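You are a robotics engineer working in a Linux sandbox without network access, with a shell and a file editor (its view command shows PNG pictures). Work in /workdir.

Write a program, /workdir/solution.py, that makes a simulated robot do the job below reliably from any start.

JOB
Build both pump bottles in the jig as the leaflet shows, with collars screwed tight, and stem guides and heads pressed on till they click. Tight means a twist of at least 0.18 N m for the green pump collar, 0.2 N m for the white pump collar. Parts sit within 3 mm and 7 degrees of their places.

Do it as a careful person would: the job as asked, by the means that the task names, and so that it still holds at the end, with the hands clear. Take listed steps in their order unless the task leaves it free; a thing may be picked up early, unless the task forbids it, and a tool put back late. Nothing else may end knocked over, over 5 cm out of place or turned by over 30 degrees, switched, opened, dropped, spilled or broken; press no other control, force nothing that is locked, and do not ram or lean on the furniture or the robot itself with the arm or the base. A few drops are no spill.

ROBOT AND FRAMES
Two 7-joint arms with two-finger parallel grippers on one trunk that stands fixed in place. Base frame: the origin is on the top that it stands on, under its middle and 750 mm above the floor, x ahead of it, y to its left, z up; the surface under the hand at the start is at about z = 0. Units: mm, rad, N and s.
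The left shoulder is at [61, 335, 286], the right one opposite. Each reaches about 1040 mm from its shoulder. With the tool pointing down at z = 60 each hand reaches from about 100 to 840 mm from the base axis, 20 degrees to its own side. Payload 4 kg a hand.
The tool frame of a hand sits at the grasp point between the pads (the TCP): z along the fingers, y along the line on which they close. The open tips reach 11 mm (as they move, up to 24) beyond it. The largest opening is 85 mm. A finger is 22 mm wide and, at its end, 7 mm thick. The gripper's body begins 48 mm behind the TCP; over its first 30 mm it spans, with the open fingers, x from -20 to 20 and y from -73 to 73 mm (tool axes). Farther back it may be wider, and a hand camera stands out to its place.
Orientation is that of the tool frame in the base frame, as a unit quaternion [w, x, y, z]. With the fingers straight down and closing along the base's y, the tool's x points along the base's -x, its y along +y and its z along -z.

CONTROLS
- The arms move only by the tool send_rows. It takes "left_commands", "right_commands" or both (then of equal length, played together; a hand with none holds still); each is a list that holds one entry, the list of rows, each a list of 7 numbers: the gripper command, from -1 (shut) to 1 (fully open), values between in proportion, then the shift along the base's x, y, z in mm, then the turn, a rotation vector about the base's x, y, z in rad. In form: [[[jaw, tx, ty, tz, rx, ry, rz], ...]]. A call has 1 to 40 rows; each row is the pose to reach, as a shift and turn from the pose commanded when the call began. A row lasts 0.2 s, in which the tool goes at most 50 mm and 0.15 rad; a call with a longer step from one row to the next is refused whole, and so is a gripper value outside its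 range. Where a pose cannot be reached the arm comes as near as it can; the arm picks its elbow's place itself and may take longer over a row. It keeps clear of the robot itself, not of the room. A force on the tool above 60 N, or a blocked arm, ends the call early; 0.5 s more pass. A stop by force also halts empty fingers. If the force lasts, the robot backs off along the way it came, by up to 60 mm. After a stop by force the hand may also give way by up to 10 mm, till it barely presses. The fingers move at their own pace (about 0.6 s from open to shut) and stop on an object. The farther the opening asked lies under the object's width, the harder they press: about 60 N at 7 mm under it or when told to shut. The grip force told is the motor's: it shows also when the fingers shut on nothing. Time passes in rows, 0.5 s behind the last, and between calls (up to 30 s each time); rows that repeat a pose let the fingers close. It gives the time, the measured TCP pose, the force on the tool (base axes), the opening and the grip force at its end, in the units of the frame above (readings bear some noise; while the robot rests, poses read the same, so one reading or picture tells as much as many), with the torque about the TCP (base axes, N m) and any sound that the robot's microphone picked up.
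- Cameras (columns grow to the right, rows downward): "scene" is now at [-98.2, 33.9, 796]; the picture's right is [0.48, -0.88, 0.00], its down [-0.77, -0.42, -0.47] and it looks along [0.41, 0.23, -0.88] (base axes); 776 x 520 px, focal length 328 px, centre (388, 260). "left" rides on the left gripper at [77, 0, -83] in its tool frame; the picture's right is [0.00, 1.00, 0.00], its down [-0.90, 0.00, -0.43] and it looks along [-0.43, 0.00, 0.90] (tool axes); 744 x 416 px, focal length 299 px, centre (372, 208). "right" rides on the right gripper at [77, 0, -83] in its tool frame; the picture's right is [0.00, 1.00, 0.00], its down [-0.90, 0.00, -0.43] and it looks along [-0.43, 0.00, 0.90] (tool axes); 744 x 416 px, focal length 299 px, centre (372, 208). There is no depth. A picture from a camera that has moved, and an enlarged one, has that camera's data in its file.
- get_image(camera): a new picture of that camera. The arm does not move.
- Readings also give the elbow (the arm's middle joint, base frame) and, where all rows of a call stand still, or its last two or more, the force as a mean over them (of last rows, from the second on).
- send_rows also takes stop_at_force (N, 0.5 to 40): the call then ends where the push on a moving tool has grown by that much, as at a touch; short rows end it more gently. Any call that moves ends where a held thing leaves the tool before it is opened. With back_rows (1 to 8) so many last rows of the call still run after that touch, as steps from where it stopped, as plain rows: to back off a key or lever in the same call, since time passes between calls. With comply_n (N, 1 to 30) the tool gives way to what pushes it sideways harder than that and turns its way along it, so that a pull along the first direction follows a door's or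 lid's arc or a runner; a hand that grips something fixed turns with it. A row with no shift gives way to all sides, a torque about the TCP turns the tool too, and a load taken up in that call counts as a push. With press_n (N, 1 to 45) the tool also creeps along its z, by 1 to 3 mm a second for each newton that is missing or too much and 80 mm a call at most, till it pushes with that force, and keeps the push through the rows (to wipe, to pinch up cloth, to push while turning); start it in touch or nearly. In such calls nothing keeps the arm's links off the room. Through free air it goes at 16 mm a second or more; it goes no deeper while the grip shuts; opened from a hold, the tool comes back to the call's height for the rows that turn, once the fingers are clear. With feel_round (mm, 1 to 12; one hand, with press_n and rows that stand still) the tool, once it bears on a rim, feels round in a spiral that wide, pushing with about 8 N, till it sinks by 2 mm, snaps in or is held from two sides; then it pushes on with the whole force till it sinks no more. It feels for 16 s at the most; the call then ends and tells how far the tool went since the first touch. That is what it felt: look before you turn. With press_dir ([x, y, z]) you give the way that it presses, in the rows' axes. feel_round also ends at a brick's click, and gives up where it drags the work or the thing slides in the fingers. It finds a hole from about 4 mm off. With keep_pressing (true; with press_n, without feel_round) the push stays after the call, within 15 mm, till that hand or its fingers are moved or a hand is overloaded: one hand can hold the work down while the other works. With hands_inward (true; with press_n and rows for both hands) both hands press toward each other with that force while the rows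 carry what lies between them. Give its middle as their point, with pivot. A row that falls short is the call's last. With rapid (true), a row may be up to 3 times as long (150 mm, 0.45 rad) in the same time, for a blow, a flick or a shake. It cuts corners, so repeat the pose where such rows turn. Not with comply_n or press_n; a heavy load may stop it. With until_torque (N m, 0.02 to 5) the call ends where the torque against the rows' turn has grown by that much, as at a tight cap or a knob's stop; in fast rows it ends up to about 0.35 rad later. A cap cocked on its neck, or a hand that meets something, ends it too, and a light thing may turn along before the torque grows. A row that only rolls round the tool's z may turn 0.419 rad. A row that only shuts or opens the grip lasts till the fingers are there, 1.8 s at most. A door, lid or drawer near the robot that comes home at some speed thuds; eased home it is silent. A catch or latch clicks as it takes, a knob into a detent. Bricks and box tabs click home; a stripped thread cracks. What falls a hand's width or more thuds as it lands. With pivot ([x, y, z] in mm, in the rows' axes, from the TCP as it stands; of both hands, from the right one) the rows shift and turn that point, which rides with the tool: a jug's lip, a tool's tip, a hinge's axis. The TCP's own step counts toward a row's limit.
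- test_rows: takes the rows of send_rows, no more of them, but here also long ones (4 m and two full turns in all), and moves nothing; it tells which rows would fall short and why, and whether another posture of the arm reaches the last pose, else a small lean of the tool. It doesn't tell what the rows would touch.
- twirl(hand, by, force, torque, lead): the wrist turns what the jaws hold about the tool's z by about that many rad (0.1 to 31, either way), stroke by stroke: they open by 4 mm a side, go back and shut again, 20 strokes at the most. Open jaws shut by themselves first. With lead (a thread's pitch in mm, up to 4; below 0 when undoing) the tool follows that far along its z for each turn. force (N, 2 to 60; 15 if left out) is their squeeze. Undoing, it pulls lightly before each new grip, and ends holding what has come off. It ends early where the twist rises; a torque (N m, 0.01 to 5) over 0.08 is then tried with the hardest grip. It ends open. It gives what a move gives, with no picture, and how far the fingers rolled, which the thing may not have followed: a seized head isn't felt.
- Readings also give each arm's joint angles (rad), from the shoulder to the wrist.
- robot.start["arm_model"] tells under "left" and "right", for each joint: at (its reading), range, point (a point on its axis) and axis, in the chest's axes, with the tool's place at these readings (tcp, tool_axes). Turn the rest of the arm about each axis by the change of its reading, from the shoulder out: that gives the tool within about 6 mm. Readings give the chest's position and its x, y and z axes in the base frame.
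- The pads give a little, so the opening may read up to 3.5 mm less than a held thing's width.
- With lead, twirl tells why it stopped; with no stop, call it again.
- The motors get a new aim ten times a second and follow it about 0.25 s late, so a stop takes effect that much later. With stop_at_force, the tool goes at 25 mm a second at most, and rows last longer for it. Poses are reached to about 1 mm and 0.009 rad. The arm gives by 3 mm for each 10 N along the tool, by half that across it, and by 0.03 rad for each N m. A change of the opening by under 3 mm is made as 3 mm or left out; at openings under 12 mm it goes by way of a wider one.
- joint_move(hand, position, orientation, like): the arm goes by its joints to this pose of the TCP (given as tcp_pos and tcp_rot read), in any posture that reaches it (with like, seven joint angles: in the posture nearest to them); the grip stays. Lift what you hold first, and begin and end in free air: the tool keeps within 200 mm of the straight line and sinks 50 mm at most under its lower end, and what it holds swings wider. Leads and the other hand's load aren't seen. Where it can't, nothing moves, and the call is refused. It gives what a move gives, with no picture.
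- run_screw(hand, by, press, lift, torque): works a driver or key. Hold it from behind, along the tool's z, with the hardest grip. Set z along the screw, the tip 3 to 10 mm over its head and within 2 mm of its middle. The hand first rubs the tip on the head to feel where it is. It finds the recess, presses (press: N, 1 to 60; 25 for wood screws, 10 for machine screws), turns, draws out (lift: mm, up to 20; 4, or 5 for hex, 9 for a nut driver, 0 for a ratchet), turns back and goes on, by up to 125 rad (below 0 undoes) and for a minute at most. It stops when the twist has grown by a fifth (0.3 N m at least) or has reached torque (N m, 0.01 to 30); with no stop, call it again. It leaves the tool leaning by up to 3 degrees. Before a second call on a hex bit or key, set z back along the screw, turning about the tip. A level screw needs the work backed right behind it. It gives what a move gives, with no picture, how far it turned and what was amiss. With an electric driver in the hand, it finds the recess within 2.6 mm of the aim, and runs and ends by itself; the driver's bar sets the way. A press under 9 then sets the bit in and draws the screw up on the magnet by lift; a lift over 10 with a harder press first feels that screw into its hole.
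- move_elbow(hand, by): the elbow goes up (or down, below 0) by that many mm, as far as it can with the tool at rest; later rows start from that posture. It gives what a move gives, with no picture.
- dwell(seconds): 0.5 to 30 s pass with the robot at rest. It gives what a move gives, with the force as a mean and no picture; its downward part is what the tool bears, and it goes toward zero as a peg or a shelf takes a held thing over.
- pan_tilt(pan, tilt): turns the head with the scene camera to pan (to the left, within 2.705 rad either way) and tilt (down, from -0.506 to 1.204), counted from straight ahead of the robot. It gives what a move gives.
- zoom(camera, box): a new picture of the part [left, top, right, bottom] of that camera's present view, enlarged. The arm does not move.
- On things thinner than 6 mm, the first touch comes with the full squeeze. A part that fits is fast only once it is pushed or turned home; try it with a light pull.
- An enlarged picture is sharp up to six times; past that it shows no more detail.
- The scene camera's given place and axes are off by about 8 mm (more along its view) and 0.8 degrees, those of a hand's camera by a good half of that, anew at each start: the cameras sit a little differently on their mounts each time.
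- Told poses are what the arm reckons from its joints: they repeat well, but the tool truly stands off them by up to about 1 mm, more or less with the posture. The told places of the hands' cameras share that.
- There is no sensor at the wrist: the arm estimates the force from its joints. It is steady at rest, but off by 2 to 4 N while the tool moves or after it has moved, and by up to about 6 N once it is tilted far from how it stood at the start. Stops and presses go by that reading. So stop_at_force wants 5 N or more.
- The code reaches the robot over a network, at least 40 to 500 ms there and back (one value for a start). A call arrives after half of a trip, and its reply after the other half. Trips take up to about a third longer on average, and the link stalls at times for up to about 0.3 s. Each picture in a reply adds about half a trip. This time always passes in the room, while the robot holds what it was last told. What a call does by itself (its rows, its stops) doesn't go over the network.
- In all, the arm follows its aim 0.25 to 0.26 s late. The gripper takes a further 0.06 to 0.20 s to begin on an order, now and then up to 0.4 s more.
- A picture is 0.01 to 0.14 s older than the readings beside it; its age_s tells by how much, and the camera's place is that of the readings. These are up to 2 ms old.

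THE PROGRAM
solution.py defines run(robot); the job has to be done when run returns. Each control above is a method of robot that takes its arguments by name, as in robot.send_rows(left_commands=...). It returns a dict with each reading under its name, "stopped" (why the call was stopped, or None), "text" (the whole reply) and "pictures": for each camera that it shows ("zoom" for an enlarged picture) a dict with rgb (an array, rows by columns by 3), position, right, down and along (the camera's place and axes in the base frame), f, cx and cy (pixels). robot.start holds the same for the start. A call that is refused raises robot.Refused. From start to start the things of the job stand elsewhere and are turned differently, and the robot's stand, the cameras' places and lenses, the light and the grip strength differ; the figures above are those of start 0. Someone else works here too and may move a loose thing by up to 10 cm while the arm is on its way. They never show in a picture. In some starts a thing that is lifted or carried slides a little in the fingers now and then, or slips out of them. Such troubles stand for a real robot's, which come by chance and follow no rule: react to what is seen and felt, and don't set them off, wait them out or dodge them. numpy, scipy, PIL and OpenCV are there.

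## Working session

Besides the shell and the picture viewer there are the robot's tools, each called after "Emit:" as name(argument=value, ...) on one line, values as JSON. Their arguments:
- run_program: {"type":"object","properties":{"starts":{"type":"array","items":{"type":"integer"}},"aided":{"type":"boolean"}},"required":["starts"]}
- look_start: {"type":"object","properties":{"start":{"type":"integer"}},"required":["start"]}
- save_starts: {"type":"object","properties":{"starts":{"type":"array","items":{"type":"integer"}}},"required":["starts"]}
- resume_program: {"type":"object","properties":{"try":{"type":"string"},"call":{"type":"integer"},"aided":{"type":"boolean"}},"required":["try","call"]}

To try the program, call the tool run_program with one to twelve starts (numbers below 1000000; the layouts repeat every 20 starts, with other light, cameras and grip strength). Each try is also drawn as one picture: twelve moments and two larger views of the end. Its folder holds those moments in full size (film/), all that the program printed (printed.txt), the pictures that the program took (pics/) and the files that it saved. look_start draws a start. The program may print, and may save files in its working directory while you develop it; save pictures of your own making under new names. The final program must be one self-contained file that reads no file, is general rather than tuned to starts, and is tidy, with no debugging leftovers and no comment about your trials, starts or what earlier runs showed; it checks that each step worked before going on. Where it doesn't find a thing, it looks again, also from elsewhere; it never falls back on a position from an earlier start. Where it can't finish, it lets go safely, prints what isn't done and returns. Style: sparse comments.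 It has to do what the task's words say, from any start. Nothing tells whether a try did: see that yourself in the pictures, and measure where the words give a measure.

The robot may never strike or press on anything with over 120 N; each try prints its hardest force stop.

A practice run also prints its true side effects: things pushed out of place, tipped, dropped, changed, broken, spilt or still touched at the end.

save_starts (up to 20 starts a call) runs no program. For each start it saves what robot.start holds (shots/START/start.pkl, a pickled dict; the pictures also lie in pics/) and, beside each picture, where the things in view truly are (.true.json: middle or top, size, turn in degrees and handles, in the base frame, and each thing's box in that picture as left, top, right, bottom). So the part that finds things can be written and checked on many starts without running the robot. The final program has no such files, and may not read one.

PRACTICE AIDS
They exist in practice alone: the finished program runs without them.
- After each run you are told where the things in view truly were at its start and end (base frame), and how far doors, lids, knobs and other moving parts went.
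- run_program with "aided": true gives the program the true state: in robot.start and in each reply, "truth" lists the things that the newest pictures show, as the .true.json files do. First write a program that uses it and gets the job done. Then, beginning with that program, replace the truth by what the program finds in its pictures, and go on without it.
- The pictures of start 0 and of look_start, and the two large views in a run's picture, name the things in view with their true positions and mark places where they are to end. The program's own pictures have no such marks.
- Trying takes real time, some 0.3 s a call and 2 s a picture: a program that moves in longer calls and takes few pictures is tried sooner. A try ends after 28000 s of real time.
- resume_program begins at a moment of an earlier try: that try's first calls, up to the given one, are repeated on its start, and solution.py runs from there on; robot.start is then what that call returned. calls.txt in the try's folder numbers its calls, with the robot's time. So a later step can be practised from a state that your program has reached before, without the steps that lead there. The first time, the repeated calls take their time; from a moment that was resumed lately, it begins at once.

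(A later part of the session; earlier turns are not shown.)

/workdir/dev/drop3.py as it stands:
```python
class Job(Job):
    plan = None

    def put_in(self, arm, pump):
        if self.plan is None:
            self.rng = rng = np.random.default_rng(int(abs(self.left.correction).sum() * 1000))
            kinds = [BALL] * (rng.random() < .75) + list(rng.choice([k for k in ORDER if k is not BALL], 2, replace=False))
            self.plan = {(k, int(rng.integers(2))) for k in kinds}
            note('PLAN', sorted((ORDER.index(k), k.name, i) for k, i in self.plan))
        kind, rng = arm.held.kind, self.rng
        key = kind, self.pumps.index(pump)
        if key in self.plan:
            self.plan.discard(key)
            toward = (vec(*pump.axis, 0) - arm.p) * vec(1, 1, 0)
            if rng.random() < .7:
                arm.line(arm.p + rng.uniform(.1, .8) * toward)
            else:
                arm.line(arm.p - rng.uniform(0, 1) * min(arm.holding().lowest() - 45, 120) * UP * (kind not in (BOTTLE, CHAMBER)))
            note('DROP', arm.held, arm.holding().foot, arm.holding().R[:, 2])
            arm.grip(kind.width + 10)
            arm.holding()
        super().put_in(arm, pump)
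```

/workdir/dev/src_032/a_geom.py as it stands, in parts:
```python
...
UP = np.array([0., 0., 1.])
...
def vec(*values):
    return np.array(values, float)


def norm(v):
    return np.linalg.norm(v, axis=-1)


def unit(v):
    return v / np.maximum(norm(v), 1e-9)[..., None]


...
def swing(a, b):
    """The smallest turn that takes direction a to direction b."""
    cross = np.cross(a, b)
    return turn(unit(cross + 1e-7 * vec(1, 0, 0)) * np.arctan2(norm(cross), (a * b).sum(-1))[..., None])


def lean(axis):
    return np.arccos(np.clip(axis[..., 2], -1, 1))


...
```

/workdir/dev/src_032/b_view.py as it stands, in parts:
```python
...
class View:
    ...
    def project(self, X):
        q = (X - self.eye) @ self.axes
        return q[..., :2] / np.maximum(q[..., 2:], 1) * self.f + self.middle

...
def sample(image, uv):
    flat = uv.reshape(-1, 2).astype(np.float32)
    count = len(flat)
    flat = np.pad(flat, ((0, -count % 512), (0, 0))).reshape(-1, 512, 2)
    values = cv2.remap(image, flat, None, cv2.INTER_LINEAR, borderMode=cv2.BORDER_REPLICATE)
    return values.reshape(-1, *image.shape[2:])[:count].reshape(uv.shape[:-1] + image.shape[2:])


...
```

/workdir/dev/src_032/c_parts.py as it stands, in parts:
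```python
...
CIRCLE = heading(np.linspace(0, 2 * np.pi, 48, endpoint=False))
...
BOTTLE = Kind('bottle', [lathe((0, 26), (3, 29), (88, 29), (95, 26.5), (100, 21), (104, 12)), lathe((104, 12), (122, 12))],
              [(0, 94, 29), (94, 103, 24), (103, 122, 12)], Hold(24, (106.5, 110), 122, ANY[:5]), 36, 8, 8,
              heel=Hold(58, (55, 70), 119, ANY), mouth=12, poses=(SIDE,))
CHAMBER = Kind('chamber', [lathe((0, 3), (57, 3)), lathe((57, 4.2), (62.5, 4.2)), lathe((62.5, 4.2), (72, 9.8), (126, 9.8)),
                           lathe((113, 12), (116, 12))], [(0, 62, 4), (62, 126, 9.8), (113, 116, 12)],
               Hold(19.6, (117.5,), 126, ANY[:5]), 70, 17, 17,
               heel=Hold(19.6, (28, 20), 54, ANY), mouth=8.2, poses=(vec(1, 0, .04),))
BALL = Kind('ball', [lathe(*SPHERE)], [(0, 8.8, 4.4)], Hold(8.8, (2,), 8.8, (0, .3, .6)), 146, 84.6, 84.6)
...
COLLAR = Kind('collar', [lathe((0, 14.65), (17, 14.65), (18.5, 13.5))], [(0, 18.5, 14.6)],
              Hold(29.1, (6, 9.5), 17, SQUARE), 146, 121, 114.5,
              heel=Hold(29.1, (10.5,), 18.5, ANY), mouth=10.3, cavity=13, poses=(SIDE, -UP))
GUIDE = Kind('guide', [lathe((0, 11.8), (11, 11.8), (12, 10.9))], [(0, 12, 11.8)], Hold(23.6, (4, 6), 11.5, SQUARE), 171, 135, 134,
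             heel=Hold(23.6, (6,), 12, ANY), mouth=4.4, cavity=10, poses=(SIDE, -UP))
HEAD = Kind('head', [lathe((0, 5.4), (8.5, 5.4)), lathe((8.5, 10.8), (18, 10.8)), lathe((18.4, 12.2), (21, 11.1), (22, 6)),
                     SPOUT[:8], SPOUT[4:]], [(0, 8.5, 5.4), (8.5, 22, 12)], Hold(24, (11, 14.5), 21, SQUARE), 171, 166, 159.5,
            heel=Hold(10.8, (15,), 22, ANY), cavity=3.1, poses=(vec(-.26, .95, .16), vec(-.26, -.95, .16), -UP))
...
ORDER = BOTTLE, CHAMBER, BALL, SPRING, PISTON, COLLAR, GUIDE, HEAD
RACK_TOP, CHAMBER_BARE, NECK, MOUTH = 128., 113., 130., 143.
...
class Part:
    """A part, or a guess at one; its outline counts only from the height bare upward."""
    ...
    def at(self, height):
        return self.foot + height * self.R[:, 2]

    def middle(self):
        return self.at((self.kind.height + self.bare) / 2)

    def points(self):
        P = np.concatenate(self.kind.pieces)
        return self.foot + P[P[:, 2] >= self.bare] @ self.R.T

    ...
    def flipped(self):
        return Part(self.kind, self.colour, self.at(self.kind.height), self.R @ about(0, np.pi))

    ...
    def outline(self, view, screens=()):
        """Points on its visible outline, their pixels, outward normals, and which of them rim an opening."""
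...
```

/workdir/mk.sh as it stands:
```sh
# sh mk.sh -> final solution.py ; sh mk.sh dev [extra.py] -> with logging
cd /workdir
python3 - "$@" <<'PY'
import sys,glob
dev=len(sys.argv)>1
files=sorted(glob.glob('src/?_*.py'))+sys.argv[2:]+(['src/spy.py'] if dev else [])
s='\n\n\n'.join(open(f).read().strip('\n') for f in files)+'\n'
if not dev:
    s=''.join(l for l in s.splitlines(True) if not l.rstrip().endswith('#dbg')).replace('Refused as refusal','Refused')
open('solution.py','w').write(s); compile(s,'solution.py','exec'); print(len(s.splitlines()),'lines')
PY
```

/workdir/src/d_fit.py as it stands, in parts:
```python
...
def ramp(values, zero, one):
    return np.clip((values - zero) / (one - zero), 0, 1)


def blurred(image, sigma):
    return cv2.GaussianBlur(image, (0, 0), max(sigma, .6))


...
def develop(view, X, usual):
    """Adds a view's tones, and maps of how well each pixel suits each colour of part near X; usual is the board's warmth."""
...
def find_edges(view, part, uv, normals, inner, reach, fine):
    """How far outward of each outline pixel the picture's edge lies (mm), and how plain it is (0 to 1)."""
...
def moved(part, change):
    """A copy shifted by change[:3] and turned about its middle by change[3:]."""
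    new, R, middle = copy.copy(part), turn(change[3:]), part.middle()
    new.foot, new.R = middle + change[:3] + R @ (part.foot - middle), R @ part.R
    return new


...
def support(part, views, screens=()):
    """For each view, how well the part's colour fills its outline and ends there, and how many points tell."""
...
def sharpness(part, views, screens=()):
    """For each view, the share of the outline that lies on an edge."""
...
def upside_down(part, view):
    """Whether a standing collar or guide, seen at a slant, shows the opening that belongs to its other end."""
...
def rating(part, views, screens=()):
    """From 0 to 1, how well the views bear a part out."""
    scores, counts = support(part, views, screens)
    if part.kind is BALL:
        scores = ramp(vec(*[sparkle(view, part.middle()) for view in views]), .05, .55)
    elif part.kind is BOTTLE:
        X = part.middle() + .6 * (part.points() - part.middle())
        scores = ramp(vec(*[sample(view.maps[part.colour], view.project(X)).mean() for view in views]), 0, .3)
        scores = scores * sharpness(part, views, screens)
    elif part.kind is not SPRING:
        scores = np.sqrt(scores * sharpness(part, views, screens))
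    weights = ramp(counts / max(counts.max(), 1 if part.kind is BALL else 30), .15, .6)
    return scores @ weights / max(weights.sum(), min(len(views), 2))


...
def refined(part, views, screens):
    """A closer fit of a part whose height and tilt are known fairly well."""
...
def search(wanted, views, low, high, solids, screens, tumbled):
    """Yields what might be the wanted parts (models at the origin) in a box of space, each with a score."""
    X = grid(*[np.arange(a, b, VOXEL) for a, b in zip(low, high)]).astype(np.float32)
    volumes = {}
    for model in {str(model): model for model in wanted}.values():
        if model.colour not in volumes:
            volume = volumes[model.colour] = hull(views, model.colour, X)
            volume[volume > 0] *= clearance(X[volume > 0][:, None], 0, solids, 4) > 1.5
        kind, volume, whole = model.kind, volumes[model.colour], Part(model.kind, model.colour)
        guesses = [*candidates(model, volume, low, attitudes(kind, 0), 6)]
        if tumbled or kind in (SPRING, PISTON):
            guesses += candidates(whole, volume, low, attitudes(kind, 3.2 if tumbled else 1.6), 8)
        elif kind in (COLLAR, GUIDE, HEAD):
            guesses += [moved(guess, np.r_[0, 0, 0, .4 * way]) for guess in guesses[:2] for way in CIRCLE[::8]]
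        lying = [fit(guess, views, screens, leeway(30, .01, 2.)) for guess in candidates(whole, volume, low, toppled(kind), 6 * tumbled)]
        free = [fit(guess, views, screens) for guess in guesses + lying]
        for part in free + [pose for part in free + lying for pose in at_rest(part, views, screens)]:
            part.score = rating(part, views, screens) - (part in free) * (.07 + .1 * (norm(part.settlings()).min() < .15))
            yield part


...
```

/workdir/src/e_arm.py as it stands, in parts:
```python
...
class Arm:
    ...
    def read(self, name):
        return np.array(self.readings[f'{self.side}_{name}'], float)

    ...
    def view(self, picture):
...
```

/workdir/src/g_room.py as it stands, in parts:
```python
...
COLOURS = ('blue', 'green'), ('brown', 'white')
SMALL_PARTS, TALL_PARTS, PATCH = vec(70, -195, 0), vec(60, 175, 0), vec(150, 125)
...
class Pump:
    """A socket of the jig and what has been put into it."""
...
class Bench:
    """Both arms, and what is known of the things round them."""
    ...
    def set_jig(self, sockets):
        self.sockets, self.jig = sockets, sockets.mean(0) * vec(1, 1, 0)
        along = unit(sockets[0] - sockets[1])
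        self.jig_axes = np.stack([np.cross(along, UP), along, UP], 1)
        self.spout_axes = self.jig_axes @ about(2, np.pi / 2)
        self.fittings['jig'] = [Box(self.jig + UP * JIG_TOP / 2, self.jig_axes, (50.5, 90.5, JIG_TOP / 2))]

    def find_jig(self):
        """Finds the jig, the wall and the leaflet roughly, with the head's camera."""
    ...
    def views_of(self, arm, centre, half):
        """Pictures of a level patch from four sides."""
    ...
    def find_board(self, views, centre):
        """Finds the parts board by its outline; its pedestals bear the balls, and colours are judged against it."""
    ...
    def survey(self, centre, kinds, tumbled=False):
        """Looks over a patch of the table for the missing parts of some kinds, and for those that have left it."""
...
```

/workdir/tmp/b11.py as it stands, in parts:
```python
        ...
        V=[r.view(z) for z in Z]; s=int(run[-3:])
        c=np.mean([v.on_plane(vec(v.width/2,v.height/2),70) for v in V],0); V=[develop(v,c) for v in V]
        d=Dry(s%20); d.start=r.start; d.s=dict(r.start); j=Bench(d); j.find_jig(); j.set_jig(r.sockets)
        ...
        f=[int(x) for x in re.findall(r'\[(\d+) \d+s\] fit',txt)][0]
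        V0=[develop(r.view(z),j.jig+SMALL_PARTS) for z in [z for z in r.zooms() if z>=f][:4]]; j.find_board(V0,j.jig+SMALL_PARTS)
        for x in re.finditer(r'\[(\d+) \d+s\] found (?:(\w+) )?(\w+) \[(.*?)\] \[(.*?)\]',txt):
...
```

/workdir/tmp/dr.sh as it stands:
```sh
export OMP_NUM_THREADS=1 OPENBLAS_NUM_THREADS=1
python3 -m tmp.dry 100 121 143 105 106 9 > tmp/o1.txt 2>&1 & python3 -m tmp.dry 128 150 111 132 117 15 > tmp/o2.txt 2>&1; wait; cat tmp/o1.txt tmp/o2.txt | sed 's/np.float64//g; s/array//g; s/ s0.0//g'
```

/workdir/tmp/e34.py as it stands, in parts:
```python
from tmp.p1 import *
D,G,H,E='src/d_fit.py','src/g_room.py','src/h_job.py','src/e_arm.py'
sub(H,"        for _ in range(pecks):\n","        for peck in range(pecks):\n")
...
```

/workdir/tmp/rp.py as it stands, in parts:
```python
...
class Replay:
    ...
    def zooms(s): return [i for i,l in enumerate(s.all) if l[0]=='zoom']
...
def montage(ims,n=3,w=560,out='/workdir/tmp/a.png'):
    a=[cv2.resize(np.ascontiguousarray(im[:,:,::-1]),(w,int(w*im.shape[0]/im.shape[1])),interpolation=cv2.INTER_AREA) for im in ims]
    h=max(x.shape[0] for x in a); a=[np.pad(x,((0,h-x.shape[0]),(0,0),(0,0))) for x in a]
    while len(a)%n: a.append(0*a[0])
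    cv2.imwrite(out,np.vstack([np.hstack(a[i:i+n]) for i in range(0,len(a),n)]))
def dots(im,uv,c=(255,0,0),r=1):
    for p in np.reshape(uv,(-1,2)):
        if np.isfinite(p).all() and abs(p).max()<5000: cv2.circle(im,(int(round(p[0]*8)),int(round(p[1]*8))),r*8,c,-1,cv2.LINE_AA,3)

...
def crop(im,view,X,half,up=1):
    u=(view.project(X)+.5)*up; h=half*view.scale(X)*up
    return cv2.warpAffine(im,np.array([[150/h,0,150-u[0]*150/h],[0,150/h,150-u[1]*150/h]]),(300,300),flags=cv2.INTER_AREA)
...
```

```bash
cd /workdir; cat > tmp/bl.py <<'EOF'
from tmp.rp import *
import tmp.rp as m
m.note=lambda *a:None
ims=[]
for d in sorted(glob.glob('runs/03[02]_*')):
    r=Replay(d); txt=open(d+'/out.txt').read(); z=r.zooms()
    fits=[int(x) for x in re.findall(r'\[(\d+) \d+s\] fit',txt)]
    Z=[i for i in z if i>=fits[1]][:4]
    x=re.search(r'\[(\d+) \d+s\] take blue bottle \w+ cost \S+ slant (\S+) \S+ \[(.*?)\] \[.*\] (\S+)',txt)
    p=Part(BOTTLE,'blue',vec(*map(float,x[3].split())))
    Z2=[i for i in z if i<int(x[1])][-2:]
    o=[]
    for i in Z+Z2:
        v=develop(r.view(i),p.middle(),-.28)
        X=p.middle()+.6*(p.points()-p.middle()); t=sample(blurred(v.tones,2),v.project(X)); w=t[:,1]-t[:,2]
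        o.append('%5.2f %5.2f s%.2f'%(*np.percentile(w,[25,75]),sharpness(p,[v])[0]))
        if d[-3:] in ('261','270','318') and i in (Z[0],Z[2],Z2[0],Z2[1]): ims.append(v.rgb)
    print(d[-3:],' | '.join(o),x[4])
montage(ims,4,400)
EOF
python3 -m tmp.bl
```

```text
305 -0.61 -0.50 s0.32 | -0.59 -0.46 s0.38 | -0.55 -0.41 s0.28 | -0.57 -0.49 s0.18 | -0.58 -0.48 s0.32 | -0.64 -0.44 s0.25 0.69
306 -0.63 -0.54 s0.28 | -0.59 -0.49 s0.46 | -0.55 -0.48 s0.26 | -0.60 -0.52 s0.21 | -0.65 -0.50 s0.20 | -0.68 -0.49 s0.29 0.84
308 -0.62 -0.54 s0.39 | -0.55 -0.49 s0.34 | -0.54 -0.46 s0.30 | -0.61 -0.54 s0.32 | -0.63 -0.50 s0.31 | -0.56 -0.49 s0.28 0.64
309 -0.56 -0.47 s0.72 | -0.50 -0.40 s0.78 | -0.50 -0.40 s0.68 | -0.56 -0.46 s0.75 | -0.56 -0.44 s0.68 | -0.53 -0.37 s0.77 0.72
312 -0.64 -0.49 s0.43 | -0.56 -0.43 s0.40 | -0.59 -0.40 s0.58 | -0.59 -0.47 s0.43 | -0.66 -0.47 s0.39 | -0.61 -0.49 s0.54 0.48
313 -0.63 -0.53 s0.39 | -0.64 -0.48 s0.59 | -0.60 -0.39 s0.56 | -0.60 -0.50 s0.38 | -0.59 -0.49 s0.56 | -0.62 -0.40 s0.61 0.58
314 -0.54 -0.42 s0.70 | -0.48 -0.33 s0.73 | -0.49 -0.34 s0.76 | -0.52 -0.42 s0.88 | -0.51 -0.34 s0.75 | -0.54 -0.32 s0.76 0.81
315 -0.64 -0.56 s0.54 | -0.62 -0.52 s0.65 | -0.60 -0.43 s0.60 | -0.62 -0.53 s0.53 | -0.65 -0.47 s0.66 | -0.64 -0.52 s0.47 0.58
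316 -0.59 -0.52 s0.42 | -0.55 -0.47 s0.37 | -0.52 -0.44 s0.40 | -0.56 -0.51 s0.32 | -0.60 -0.46 s0.30 | -0.67 -0.51 s0.29 0.57
317 -0.61 -0.53 s0.60 | -0.56 -0.47 s0.70 | -0.58 -0.43 s0.60 | -0.60 -0.52 s0.49 | -0.62 -0.49 s0.56 | -0.62 -0.46 s0.54 0.62
318 -0.59 -0.43 s0.28 | -0.57 -0.35 s0.41 | -0.58 -0.38 s0.47 | -0.60 -0.49 s0.32 | -0.58 -0.44 s0.55 | -0.60 -0.46 s0.56 0.6
319 -0.58 -0.46 s0.59 | -0.59 -0.46 s0.66 | -0.59 -0.44 s0.64 | -0.59 -0.48 s0.48 | -0.61 -0.44 s0.65 | -0.63 -0.48 s0.52 0.57
260 -0.50 -0.38 s0.76 | -0.47 -0.33 s0.73 | -0.48 -0.32 s0.76 | -0.49 -0.37 s0.77 | -0.55 -0.42 s0.62 | -0.54 -0.34 s0.94 0.8
261 -0.67 -0.51 s0.33 | -0.61 -0.49 s0.61 | -0.65 -0.39 s0.54 | -0.66 -0.51 s0.33 | -0.64 -0.52 s0.48 | -0.66 -0.37 s0.59 0.55
262 -0.60 -0.52 s0.71 | -0.52 -0.45 s0.75 | -0.53 -0.42 s0.75 | -0.57 -0.50 s0.68 | -0.59 -0.47 s0.51 | -0.62 -0.45 s0.76 0.71
263 -0.52 -0.41 s0.88 | -0.51 -0.42 s0.82 | -0.50 -0.41 s0.55 | -0.54 -0.42 s0.90 | -0.57 -0.46 s0.76 | -0.54 -0.37 s0.89 0.82
264 -0.58 -0.51 s0.77 | -0.59 -0.51 s0.80 | -0.54 -0.44 s0.74 | -0.61 -0.50 s0.53 | -0.62 -0.47 s0.64 | -0.60 -0.48 s0.66 0.69
265 -0.64 -0.54 s0.32 | -0.57 -0.44 s0.40 | -0.56 -0.44 s0.32 | -0.59 -0.52 s0.23 | -0.61 -0.53 s0.24 | -0.66 -0.49 s0.22 0.69
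266 -0.62 -0.55 s0.20 | -0.59 -0.49 s0.47 | -0.57 -0.46 s0.27 | -0.59 -0.54 s0.22 | -0.68 -0.51 s0.21 | -0.61 -0.50 s0.29 0.65
267 -0.58 -0.50 s0.75 | -0.57 -0.48 s0.68 | -0.55 -0.38 s0.67 | -0.58 -0.46 s0.66 | -0.60 -0.51 s0.87 | -0.61 -0.51 s0.58 0.72
268 -0.60 -0.51 s0.31 | -0.56 -0.44 s0.41 | -0.53 -0.41 s0.30 | -0.56 -0.51 s0.28 | -0.65 -0.46 s0.30 | -0.56 -0.47 s0.31 0.66
269 -0.57 -0.47 s0.78 | -0.56 -0.42 s0.92 | -0.51 -0.41 s0.79 | -0.59 -0.46 s0.77 | -0.61 -0.46 s0.75 | -0.57 -0.39 s0.72 0.73
270 -0.61 -0.48 s0.42 | -0.60 -0.46 s0.51 | -0.61 -0.40 s0.50 | -0.62 -0.51 s0.32 | -0.61 -0.49 s0.54 | -0.63 -0.40 s0.55 0.53
271 -0.63 -0.56 s0.75 | -0.61 -0.49 s0.67 | -0.62 -0.37 s0.62 | -0.66 -0.55 s0.61 | -0.69 -0.51 s0.53 | -0.67 -0.59 s0.63 0.57
```

```bash
cd /workdir; grep -h "take blue bottle\|found blue bottle" runs/030_start305/out.txt runs/032_start266/out.txt runs/032_start270/out.txt | head; cat > tmp/bl2.py <<'EOF'
from tmp.rp import *
import tmp.rp as m
m.note=lambda *a:None
ims=[]
for d in ('030_start305','032_start270','030_start318'):
    r=Replay(d); txt=open(r.dir+'/out.txt').read(); z=r.zooms()
    fits=[int(x) for x in re.findall(r'\[(\d+) \d+s\] fit',txt)]
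    Z=[i for i in z if i>=fits[1]][:4]
    x=re.search(r'\[(\d+) \d+s\] take blue bottle \w+ cost \S+ slant (\S+) \S+ \[(.*?)\] \[.*\] (\S+)',txt)
    p=Part(BOTTLE,'blue',vec(*map(float,x[3].split())))
    Z2=[i for i in z if i<int(x[1])][-2:]
    for i in (Z[0],Z[2],Z2[0]):
        v=develop(r.view(i),p.middle(),-.28)
        X,uv,n,inner=p.outline(v); sh,w=find_edges(v,p,uv,n,inner,1.5,True); g=w*ramp(abs(sh),1,.4)
        im=v.rgb.copy(); dots(im,uv[g>.5],(0,255,0),1); dots(im,uv[g<=.5],(255,0,0),1)
        ims.append(cv2.resize(crop(im,v,p.middle(),75),(300,300)))
montage(ims,3,400)
EOF
python3 -m tmp.bl2
```

```text
[36 124s] found blue bottle [178.46 313.99   5.83] [-0.18 -0.01  0.98] 0.74
[42 164s] take blue bottle right cost 2.9 slant 0.80 37.0 [179.76 313.68   5.31] [ 0.81 -0.33 -0.61  0.   -0.01 -0.  ] 0.69
[38 118s] found blue bottle [231.61 448.33   4.01] [-0.18  0.    0.98] 0.76
[44 149s] take blue bottle left cost 1.5 slant 0.50 37.0 [233.08 448.73   4.28] [ 0.69  0.07  0.11  0.01 -0.01  0.  ] 0.65
[37 135s] found blue bottle [353.53 444.59   6.06] [0. 0. 1.] 0.47
[59 243s] take blue bottle left cost 1.1 slant 0.00 37.0 [353.9  444.98   6.06] [ 0.4   0.4  -0.01 -0.    0.   -0.  ] 0.53
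```

View /workdir/tmp/a.png

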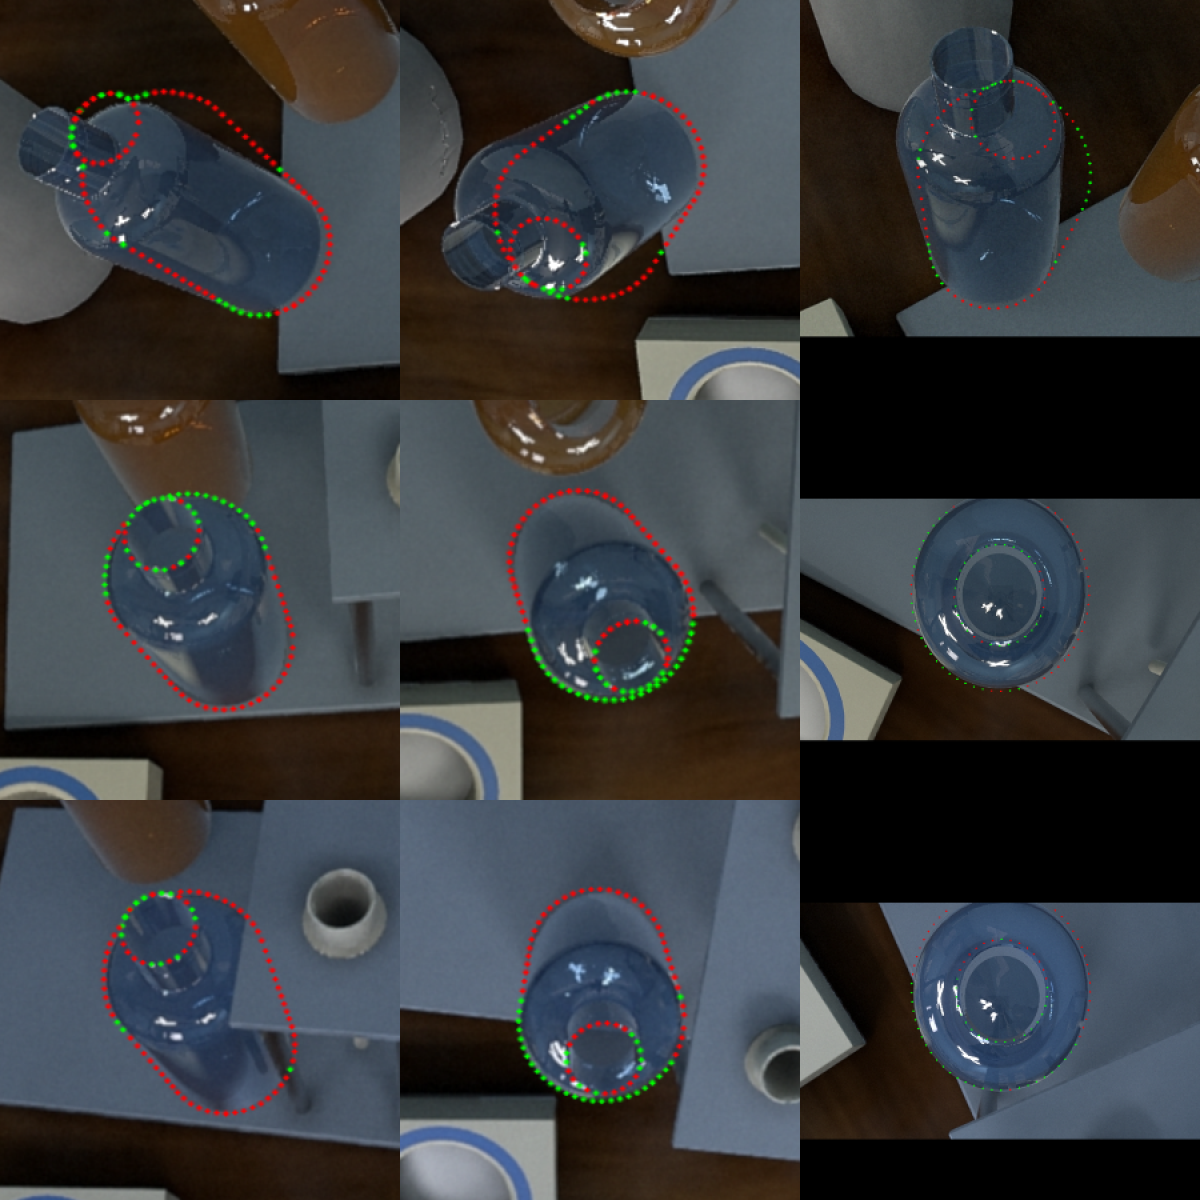

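```bash
cd /workdir; cat > tmp/e35.py <<'EOF'
from tmp.p1 import *
D='src/d_fit.py'
sub(D,"        scores = scores * sharpness(part, views, screens)\n","        scores = (scores * sharpness(part, views, screens)) ** .65\n")
sub(D,'''        elif kind in (COLLAR, GUIDE, HEAD):
            guesses += [moved(guess, np.r_[0, 0, 0, .4 * way]) for guess in guesses[:2] for way in CIRCLE[::8]]
''','''        if kind is BOTTLE or (kind in (COLLAR, GUIDE, HEAD) and not tumbled):
            tilt = .18 if kind is BOTTLE else .4
            guesses += [moved(guess, np.r_[0, 0, 0, tilt * way]) for guess in guesses[:2] for way in CIRCLE[::8]]
''')
EOF
python3 -m tmp.e35
cat > tmp/sv3.py <<'EOF'
# bottles only
from tmp.sv import *
for run in sys.argv[1:]:
    m.note=lambda *a:None
    r=Replay(run); z=r.zooms(); r.view(z[0]); s=int(run.split('start')[1])
    d=Dry(s%20); d.start=r.start; d.s=dict(r.start); j=Bench(d); j.find_jig(); j.set_jig(r.sockets)
    j.pumps=[Pump(g,t,k) for (g,t),k in zip(COLOURS,j.sockets)]; txt=open(r.dir+'/out.txt').read()
    fits=[int(x) for x in re.findall(r'\[(\d+) \d+s\] fit',txt)]
    Z=[[i for i in z if i>=f][:4] for f in fits]
    j.views_of=lambda arm,c,h:[develop(r.view(i),c,j.warmth) for i in Z[arm is j.left]]
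    j.find_board(j.views_of(j.right,j.jig+SMALL_PARTS,0),j.jig+SMALL_PARTS); t=time.time()
    j.survey(j.jig+TALL_PARTS,ORDER[:2],bool(os.environ.get('T')))
    o=[]
    for c in ('blue','brown'):
        x=re.search(r'found %s bottle \[(.*?)\] \[(.*?)\] (\S+)'%c,txt); f=vec(*map(float,x[1].split())); a=vec(*map(float,x[2].split()))
        p=[q for q in j.loose if str(q)==c+' bottle']
        if not p: o.append('MISSING'); continue
        p=p[0]; far=[q.score for q in j.found if str(q)==str(p) and norm(q.middle()-p.middle())>15]; near=[q.score for q in j.found if str(q)==str(p) and 4<norm(q.at(122)-p.at(122))+norm(q.foot-p.foot) and norm(q.middle()-p.middle())<15]
        o.append('%s %.2f (was %s) d%.1f tilt %.2f/%.2f near %.2f far %.2f'%(c,p.score,x[3],norm(p.foot-f),lean(p.R[:,2]),lean(unit(a)),max(near+[0]),max(far+[0])))
    print(run[-3:],'%.0fs'%(time.time()-t),' | '.join(o),flush=True)
EOF
export OMP_NUM_THREADS=1 OPENBLAS_NUM_THREADS=1
(timeout 560 python3 -m tmp.sv3 032_start{260,261,262,263,264,265} 030_start{305,306,308,309,312,313} > tmp/o1.txt 2>&1 & timeout 560 python3 -m tmp.sv3 032_start{266,267,268,269,270,271} 030_start{314,315,316,317,318,319} > tmp/o2.txt 2>&1; wait); cat tmp/o1.txt tmp/o2.txt
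```

```text
260 12s blue 0.90 (was 0.84) d0.0 tilt 0.00/0.00 near 0.71 far 0.00 | brown 0.90 (was 0.84) d0.0 tilt 0.01/0.01 near 0.75 far 0.00
261 11s blue 0.58 (was 0.46) d0.9 tilt 0.01/0.00 near 0.56 far 0.36 | brown 0.92 (was 0.88) d0.1 tilt 0.00/0.00 near 0.81 far 0.00
262 12s blue 0.83 (was 0.75) d0.0 tilt 0.01/0.00 near 0.65 far 0.00 | brown 0.89 (was 0.83) d0.0 tilt 0.01/0.01 near 0.82 far 0.62
263 12s blue 0.93 (was 0.89) d0.1 tilt 0.00/0.00 near 0.79 far 0.42 | brown 0.83 (was 0.75) d0.1 tilt 0.00/0.00 near 0.69 far 0.39
264 12s blue 0.80 (was 0.71) d0.0 tilt 0.01/0.01 near 0.69 far 0.53 | brown 0.86 (was 0.79) d0.0 tilt 0.01/0.01 near 0.80 far 0.00
265 12s blue 0.81 (was 0.74) d0.4 tilt 0.18/0.18 near 0.64 far 0.39 | brown 0.90 (was 0.85) d0.0 tilt 0.01/0.00 near 0.73 far 0.43
305 15s blue 0.80 (was 0.74) d0.5 tilt 0.18/0.18 near 0.61 far 0.38 | brown 0.91 (was 0.87) d0.0 tilt 0.01/0.01 near 0.75 far 0.49
306 14s blue 0.83 (was 0.77) d0.0 tilt 0.18/0.18 near 0.65 far 0.34 | brown 0.89 (was 0.84) d0.0 tilt 0.00/0.00 near 0.76 far 0.00
308 12s blue 0.81 (was 0.71) d2.0 tilt 0.17/0.15 near 0.64 far 0.58 | brown 0.88 (was 0.82) d0.0 tilt 0.01/0.01 near 0.77 far 0.50
309 16s blue 0.87 (was 0.8) d0.0 tilt 0.00/0.00 near 0.71 far 0.00 | brown 0.91 (was 0.85) d0.1 tilt 0.00/0.00 near 0.78 far 0.35
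312 15s blue 0.64 (was 0.51) d0.0 tilt 0.01/0.01 near 0.59 far 0.39 | brown 0.88 (was 0.81) d0.3 tilt 0.00/0.00 near 0.79 far 0.00
313 14s blue 0.66 (was 0.51) d1.0 tilt 0.00/0.00 near 0.57 far 0.00 | brown 0.89 (was 0.84) d0.3 tilt 0.01/0.00 near 0.74 far 0.00
266 13s blue 0.82 (was 0.76) d0.2 tilt 0.18/0.18 near 0.77 far 0.34 | brown 0.91 (was 0.86) d0.1 tilt 0.00/0.00 near 0.79 far 0.00
267 11s blue 0.80 (was 0.71) d0.0 tilt 0.00/0.00 near 0.66 far 0.00 | brown 0.87 (was 0.81) d0.0 tilt 0.01/0.01 near 0.71 far 0.44
268 12s blue 0.81 (was 0.75) d0.1 tilt 0.17/0.17 near 0.63 far 0.52 | brown 0.87 (was 0.81) d0.0 tilt 0.01/0.01 near 0.73 far 0.33
269 13s blue 0.89 (was 0.83) d0.0 tilt 0.00/0.00 near 0.72 far 0.49 | brown 0.88 (was 0.83) d0.1 tilt 0.01/0.01 near 0.73 far 0.00
270 13s blue 0.61 (was 0.47) d0.0 tilt 0.00/0.00 near 0.49 far 0.00 | brown 0.83 (was 0.76) d0.0 tilt 0.00/0.00 near 0.70 far 0.30
271 12s blue 0.79 (was 0.7) d0.0 tilt 0.00/0.00 near 0.61 far 0.00 | brown 0.93 (was 0.9) d0.0 tilt 0.01/0.01 near 0.81 far 0.00
314 17s blue 0.91 (was 0.87) d0.3 tilt 0.01/0.00 near 0.71 far 0.00 | brown 0.80 (was 0.71) d0.3 tilt 0.00/0.00 near 0.68 far 0.00
315 13s blue 0.75 (was 0.65) d0.0 tilt 0.00/0.00 near 0.56 far 0.00 | brown 0.90 (was 0.85) d0.0 tilt 0.01/0.00 near 0.78 far 0.41
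316 13s blue 0.81 (was 0.74) d0.2 tilt 0.18/0.17 near 0.66 far 0.46 | brown 0.85 (was 0.78) d0.0 tilt 0.01/0.01 near 0.76 far 0.42
317 13s blue 0.72 (was 0.61) d0.1 tilt 0.00/0.00 near 0.55 far 0.00 | brown 0.85 (was 0.78) d0.0 tilt 0.01/0.01 near 0.73 far 0.00
318 14s blue 0.60 (was 0.46) d0.0 tilt 0.00/0.00 near 0.50 far 0.42 | brown 0.87 (was 0.8) d0.0 tilt 0.01/0.01 near 0.75 far 0.00
319 13s blue 0.72 (was 0.61) d0.1 tilt 0.00/0.00 near 0.54 far 0.35 | brown 0.83 (was 0.75) d0.2 tilt 0.00/0.01 near 0.76 far 0.38
```

```bash
cd /workdir; cat > tmp/tk.py <<'EOF'
from tmp.sv import *
m.note=lambda *a:None
for run in sys.argv[1:]:
    r=Replay(run); z=r.zooms(); r.view(z[0]); s=int(run.split('start')[1])
    d=Dry(s%20); d.start=r.start; d.s=dict(r.start); j=Bench(d); j.find_jig(); j.set_jig(r.sockets)
    txt=open(r.dir+'/out.txt').read()
    f=[int(x) for x in re.findall(r'\[(\d+) \d+s\] fit',txt)][0]; c=j.jig+SMALL_PARTS
    j.find_board([develop(r.view(i),c,j.warmth) for i in [i for i in z if i>=f][:4]],c)
    F=[(int(x[1]),x[2],x[3],vec(*map(float,x[4].split())),vec(*map(float,x[5].split()))) for x in re.finditer(r'\[(\d+) \d+s\] found (?:(\w+) )?(\w+) \[(.*?)\] \[(.*?)\]',txt)]
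    o=[];n=0
    for x in re.finditer(r'\[(\d+) \d+s\] take (?:(\w+) )?(\w+) \w+ cost \S+ slant (\S+) \S+ \[(.*?)\] \[.*\] (\S+)',txt):
        k=KINDS[x[3]]
        if k in (BALL,HEAD,BOTTLE): continue
        foot=vec(*map(float,x[5].split())); C=[q for q in F if q[0]<int(x[1]) and q[2]==x[3] and norm(q[3]-foot)<6]
        if not C: continue
        col=x[2] or {'spring':'steel'}.get(x[3],'cream')
        p=Part(k,col,foot,swing(UP,unit(C[-1][4])),CHAMBER_BARE*(k is CHAMBER and C[-1][4][2]>.9))
        V=[develop(r.view(i),p.middle(),j.warmth) for i in [i for i in z if i<int(x[1])][-2:]]
        new=rating(p,V); sh=sharpness(p,V).mean(); n+=1
        if abs(new-float(x[6]))>.08 or new<.55: o.append(f'{p}@{x[1]} {x[6]}->{new:.2f} sh{sh:.2f}')
        if k in (COLLAR,GUIDE) and upside_down(p,V[-1]): o.append(f'FLIP {p}@{x[1]}')
    print(run[-3:],'%.2f'%j.warmth,n,' | '.join(o),flush=True)
EOF
export OMP_NUM_THREADS=1 OPENBLAS_NUM_THREADS=1
(timeout 560 python3 -m tmp.tk 032_start{260,261,262,263,264,265} 030_start{305,306,308,309,312,313} > tmp/o1.txt 2>&1 & timeout 560 python3 -m tmp.tk 032_start{266,267,268,269,270,271} 030_start{314,315,316,317,318,319} > tmp/o2.txt 2>&1; wait); cat tmp/o1.txt tmp/o2.txt
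```

```text
260 -0.28 2 
261 -0.32 10 
262 -0.29 10 chamber@147 0.62->0.76 sh0.82 | chamber@170 0.71->0.85 sh0.85
263 -0.29 12 
264 -0.29 3 green collar@44 1.0->0.92 sh0.94
265 -0.28 3 
305 -0.28 2 
306 -0.29 9 
308 -0.29 11 
309 -0.28 10 chamber@103 0.71->0.84 sh0.76
312 -0.29 11 chamber@107 0.78->0.88 sh0.79
313 -0.29 10 
266 -0.33 3 chamber@91 0.8->0.88 sh0.79
267 -0.28 8 chamber@116 0.71->0.87 sh0.85
268 -0.29 4 
269 -0.29 12 
270 -0.28 0 
271 -0.38 12 white collar@60 0.99->0.90 sh0.97 | chamber@196 0.66->0.83 sh0.91
314 -0.30 10 
315 -0.29 10 
316 -0.29 10 
317 -0.29 10 chamber@99 0.72->0.83 sh0.80
318 -0.30 10 
319 -0.28 10 
```

```bash
cd /workdir; cat > tmp/k8.py <<'EOF'
from tmp.rp import *
r=Replay('032_start271')
p=Part(COLLAR,'white',vec(417.8,250.9,0))
for Z in ([z for z in r.zooms() if z<698][-2:],[z for z in r.zooms() if z>698][:4]):
    V=[develop(r.view(z),p.middle(),-.38) for z in Z]; q=refined(p,V,())
    print(support(q,V)[0],sharpness(q,V),rating(q,V))
for run,i,k,c in (('032_start267',680,COLLAR,'white'),('032_start267',829,COLLAR,'white'),('032_start261',833,GUIDE,'white'),('031_start251',617,GUIDE,'white')):
    r=Replay(run); x=re.search(r'\[%d \d+s\] take \w+ \w+ \w+ cost \S+ slant (\S+) \S+ \[(.*?)\]'%i,open(r.dir+'/out.txt').read()); foot=vec(*map(float,x[2].split()))
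    p=Part(k,c,foot-k.height*UP*(float(x[1])>2)); V=[develop(r.view(z),p.middle(),-.28) for z in [z for z in r.zooms() if z<i][-2:]]
    p=refined(p,V,()); print(run,upside_down(p,V[-1]),upside_down(p.flipped(),V[-1]))
EOF
python3 -m tmp.k8; sed -i 's/develop(v,c)/develop(v,c,-.28)/; s/j.jig+SMALL_PARTS) for z/j.jig+SMALL_PARTS,-.28) for z/' tmp/b11.py; bash tmp/dr.sh
```

```text
[1. 1.] [1. 1.] 0.9989283586643227
[0.95 0.97 0.95 0.99] [1.   1.   1.   0.99] 0.9809971189630562
   opening True 0.06 True
   opening False 0.06 True
032_start267 True False
   opening True 0.06 True
   opening False 0.06 True
032_start267 True False
   opening True 0.25 True
   opening False 0.25 True
032_start261 True False
   opening True 0.29 True
   opening False 0.29 True
031_start251 True False
100 tidied 7 | boR 2.4 s0.3 | boR 2.0 s0.8 | chR 2.0 s0.5 | chR 2.7 s0.8 | baR 3.9 | baR 3.2 | spL 3.6 s0.3 | spR 0.8 | piL 3.5 s0.3 | piR 0.9 | coR 8.2 | coR 0.3 | guR 3.1 s0.2 | guR 2.3 s0.2 | heR 2.7 s0.2 | heR 0.3 74
121 tidied 0 | boL 1.2 | boL 0.4 | chL 1.1 | chL 0.9 | baL 3.3 | baR 3.8 | spR 0.6 | spR 4.4 s1.6 | piR 0.2 | piR 0.2 | coR 1.4 s0.3 ASIDE[237. -90.] | coR 1.1 s0.2 | coR 0.2 | guR 1.5 s0.2 | guR 0.9 | heL 1.7 | heL 1.1n 58
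143 tidied 3 | boL 1.6 s0.3 | boL 1.0 s0.2 | chL 3.1 | chL 2.0 | baR 4.5 | baR 3.3 | spR 0.9 s0.3 | spL 6.0 s1.1 | piR 1.4 s0.3 | piR 0.3 | coL 1.6 s0.2 | coL 0.9 s0.2 | guR 2.2 s0.2 | guR 1.0 | heL 2.0 | heL 1.3 61
105 tidied 8 | boR 2.4 s0.8 | boR 1.3 s0.5 | chR 1.5 s0.3 | chL 1.4 | baL 3.2 | baL 3.3 | spL 0.3 | spL 0.3 | piL 0.3 | piL 0.1 | coL 1.5 s0.2 | coL 0.5 | guL 1.1 | guL 1.0 | heL 0.9 | heL 0.5 75
106 tidied 5 | boR 2.0 s0.5 | boL 1.0 | chL 1.0 | chL 0.9 | baL 3.4 | baR 3.9 | spR 0.2 | spR 4.5 s1.3 | piR 0.2 | piL 3.9 s1.1 | coL 1.5 s0.3 ASIDE[378. -90.] | coL 0.5 | coL 0.2 | guL 1.1 | guL 1.0 | heL 0.7 | heL 0.5 67
9 guR 4.3 s0.3 ASIDE[218. -70.] | tidied 10 | boR 1.3 s0.5 | boL 1.2 | chL 1.1 | chL 1.0 | baL 3.2 | baR 3.8 | spR 0.1 | spR 0.2 | piR 0.1 | piR 0.3 | coR 0.3 | coR 0.2 | guR 1.6 s0.2 | guR 1.0 | heR 2.9 | heR 0.3 88
128 coR 1.8 ASIDE[438. 210.] | tidied 17 | boR 1.2 s0.5 | boL 1.6 s0.3 | chL 1.1 | chL 1.1 | baL 3.2 | baR 3.8 | spR 0.2 | spR 7.8 s1.6n | piR 0.2 | piR 4.4 s1.1 | coR 0.3 | coR 1.5 s0.3 ASIDE[218. -90.] | coR 1.0 s0.2 | guR 1.1 | guR 1.0 | heR 0.6 | heR 0.6 68
150 SHOVEr 3.7 [-1. -0.  0.  0.  0. -1.] | tidied 20 | boL 1.1 | boL 0.5 | chL 1.1 | chL 1.0 | baL 3.9 | baR 3.9 | spR 0.9 s0.3 | spL 4.3 s1.1 | piL 0.3 | piR 5.6 s1.3 | coL 1.1 | coL 1.4 ASIDE[238. -40.] | coL 0.4 | guL 1.1 | guL 1.8 s0.3 ASIDE[338. -40.] | guL 1.2 | heL 0.7 | heL 3.0 69
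111 coR 2.7 s0.2 ASIDE[218. -70.] | guR 2.0 ASIDE[438. 230.] | tidied 4 | boR 1.3 s0.5 | boL 1.0 | chL 1.1 | chL 0.9 | baL 3.2 | baR 3.8 | spR 0.2 | spR 3.4 s1.3 | piR 0.2 | piR 0.2 | coR 2.6 s0.2 | coR 0.9 s0.2 | guR 2.2 s0.5 ASIDE[338. -90.] | guR 2.0 s0.2 | guR 1.4 s0.2 | heR 0.4 | heR 0.3 72
132 tidied 13 | boR 2.4 s0.5 | boL 1.8 s0.3 | chR 2.6 s0.5 | chR 2.7 s0.8 | baR 3.8 | baR 3.2 | spL 3.2 s0.3 | spR 6.0 s1.3 | piL 3.3 s0.3 | piR 0.8 | coR 7.3 | coR 0.3 | guL 6.5 s0.2 | guR 1.6 | heR 5.4 s0.2 | heR 1.2 ASIDE[378. -70.] | heR 0.9 s0.2 82
117 coL 2.3 ASIDE[438. 210.] | tidied 3 | boL 0.8 | boL 1.3 s0.5 | chL 1.1 | chL 1.4 s0.3 | baL 3.6 | baR 3.8 | spR 0.2 | spR 0.2 | piR 0.2 | piR 0.2 | coR 0.4 | coR 0.2 | guR 1.0 | guR 0.9 | heR 0.5 | heR 0.3 71
15 tidied 9 | boL 1.6 s0.3 | boL 0.7 | chL 1.1 | chL 0.9 | baL 3.2 | baR 3.8 | spR 0.2 | spR 0.4 | piR 0.2 | piR 0.3 | coR 2.2 | coR 0.7 | guR 1.0 | guR 1.8 s0.3 ASIDE[437. 209.] | guR 0.9 | heR 1.7 | heR 1.7 s0.2 93
```

```bash
cd /workdir; sed 's/rng.random() < .75/rng.random() < .4/' dev/drop3.py > dev/drop4.py; printf '\n\nPATIENCE = 0\n' >> dev/drop4.py; rm -rf dev/src_033; cp -r src dev/src_033; sh mk.sh dev dev/drop4.py
```

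```text
2370 lines
```

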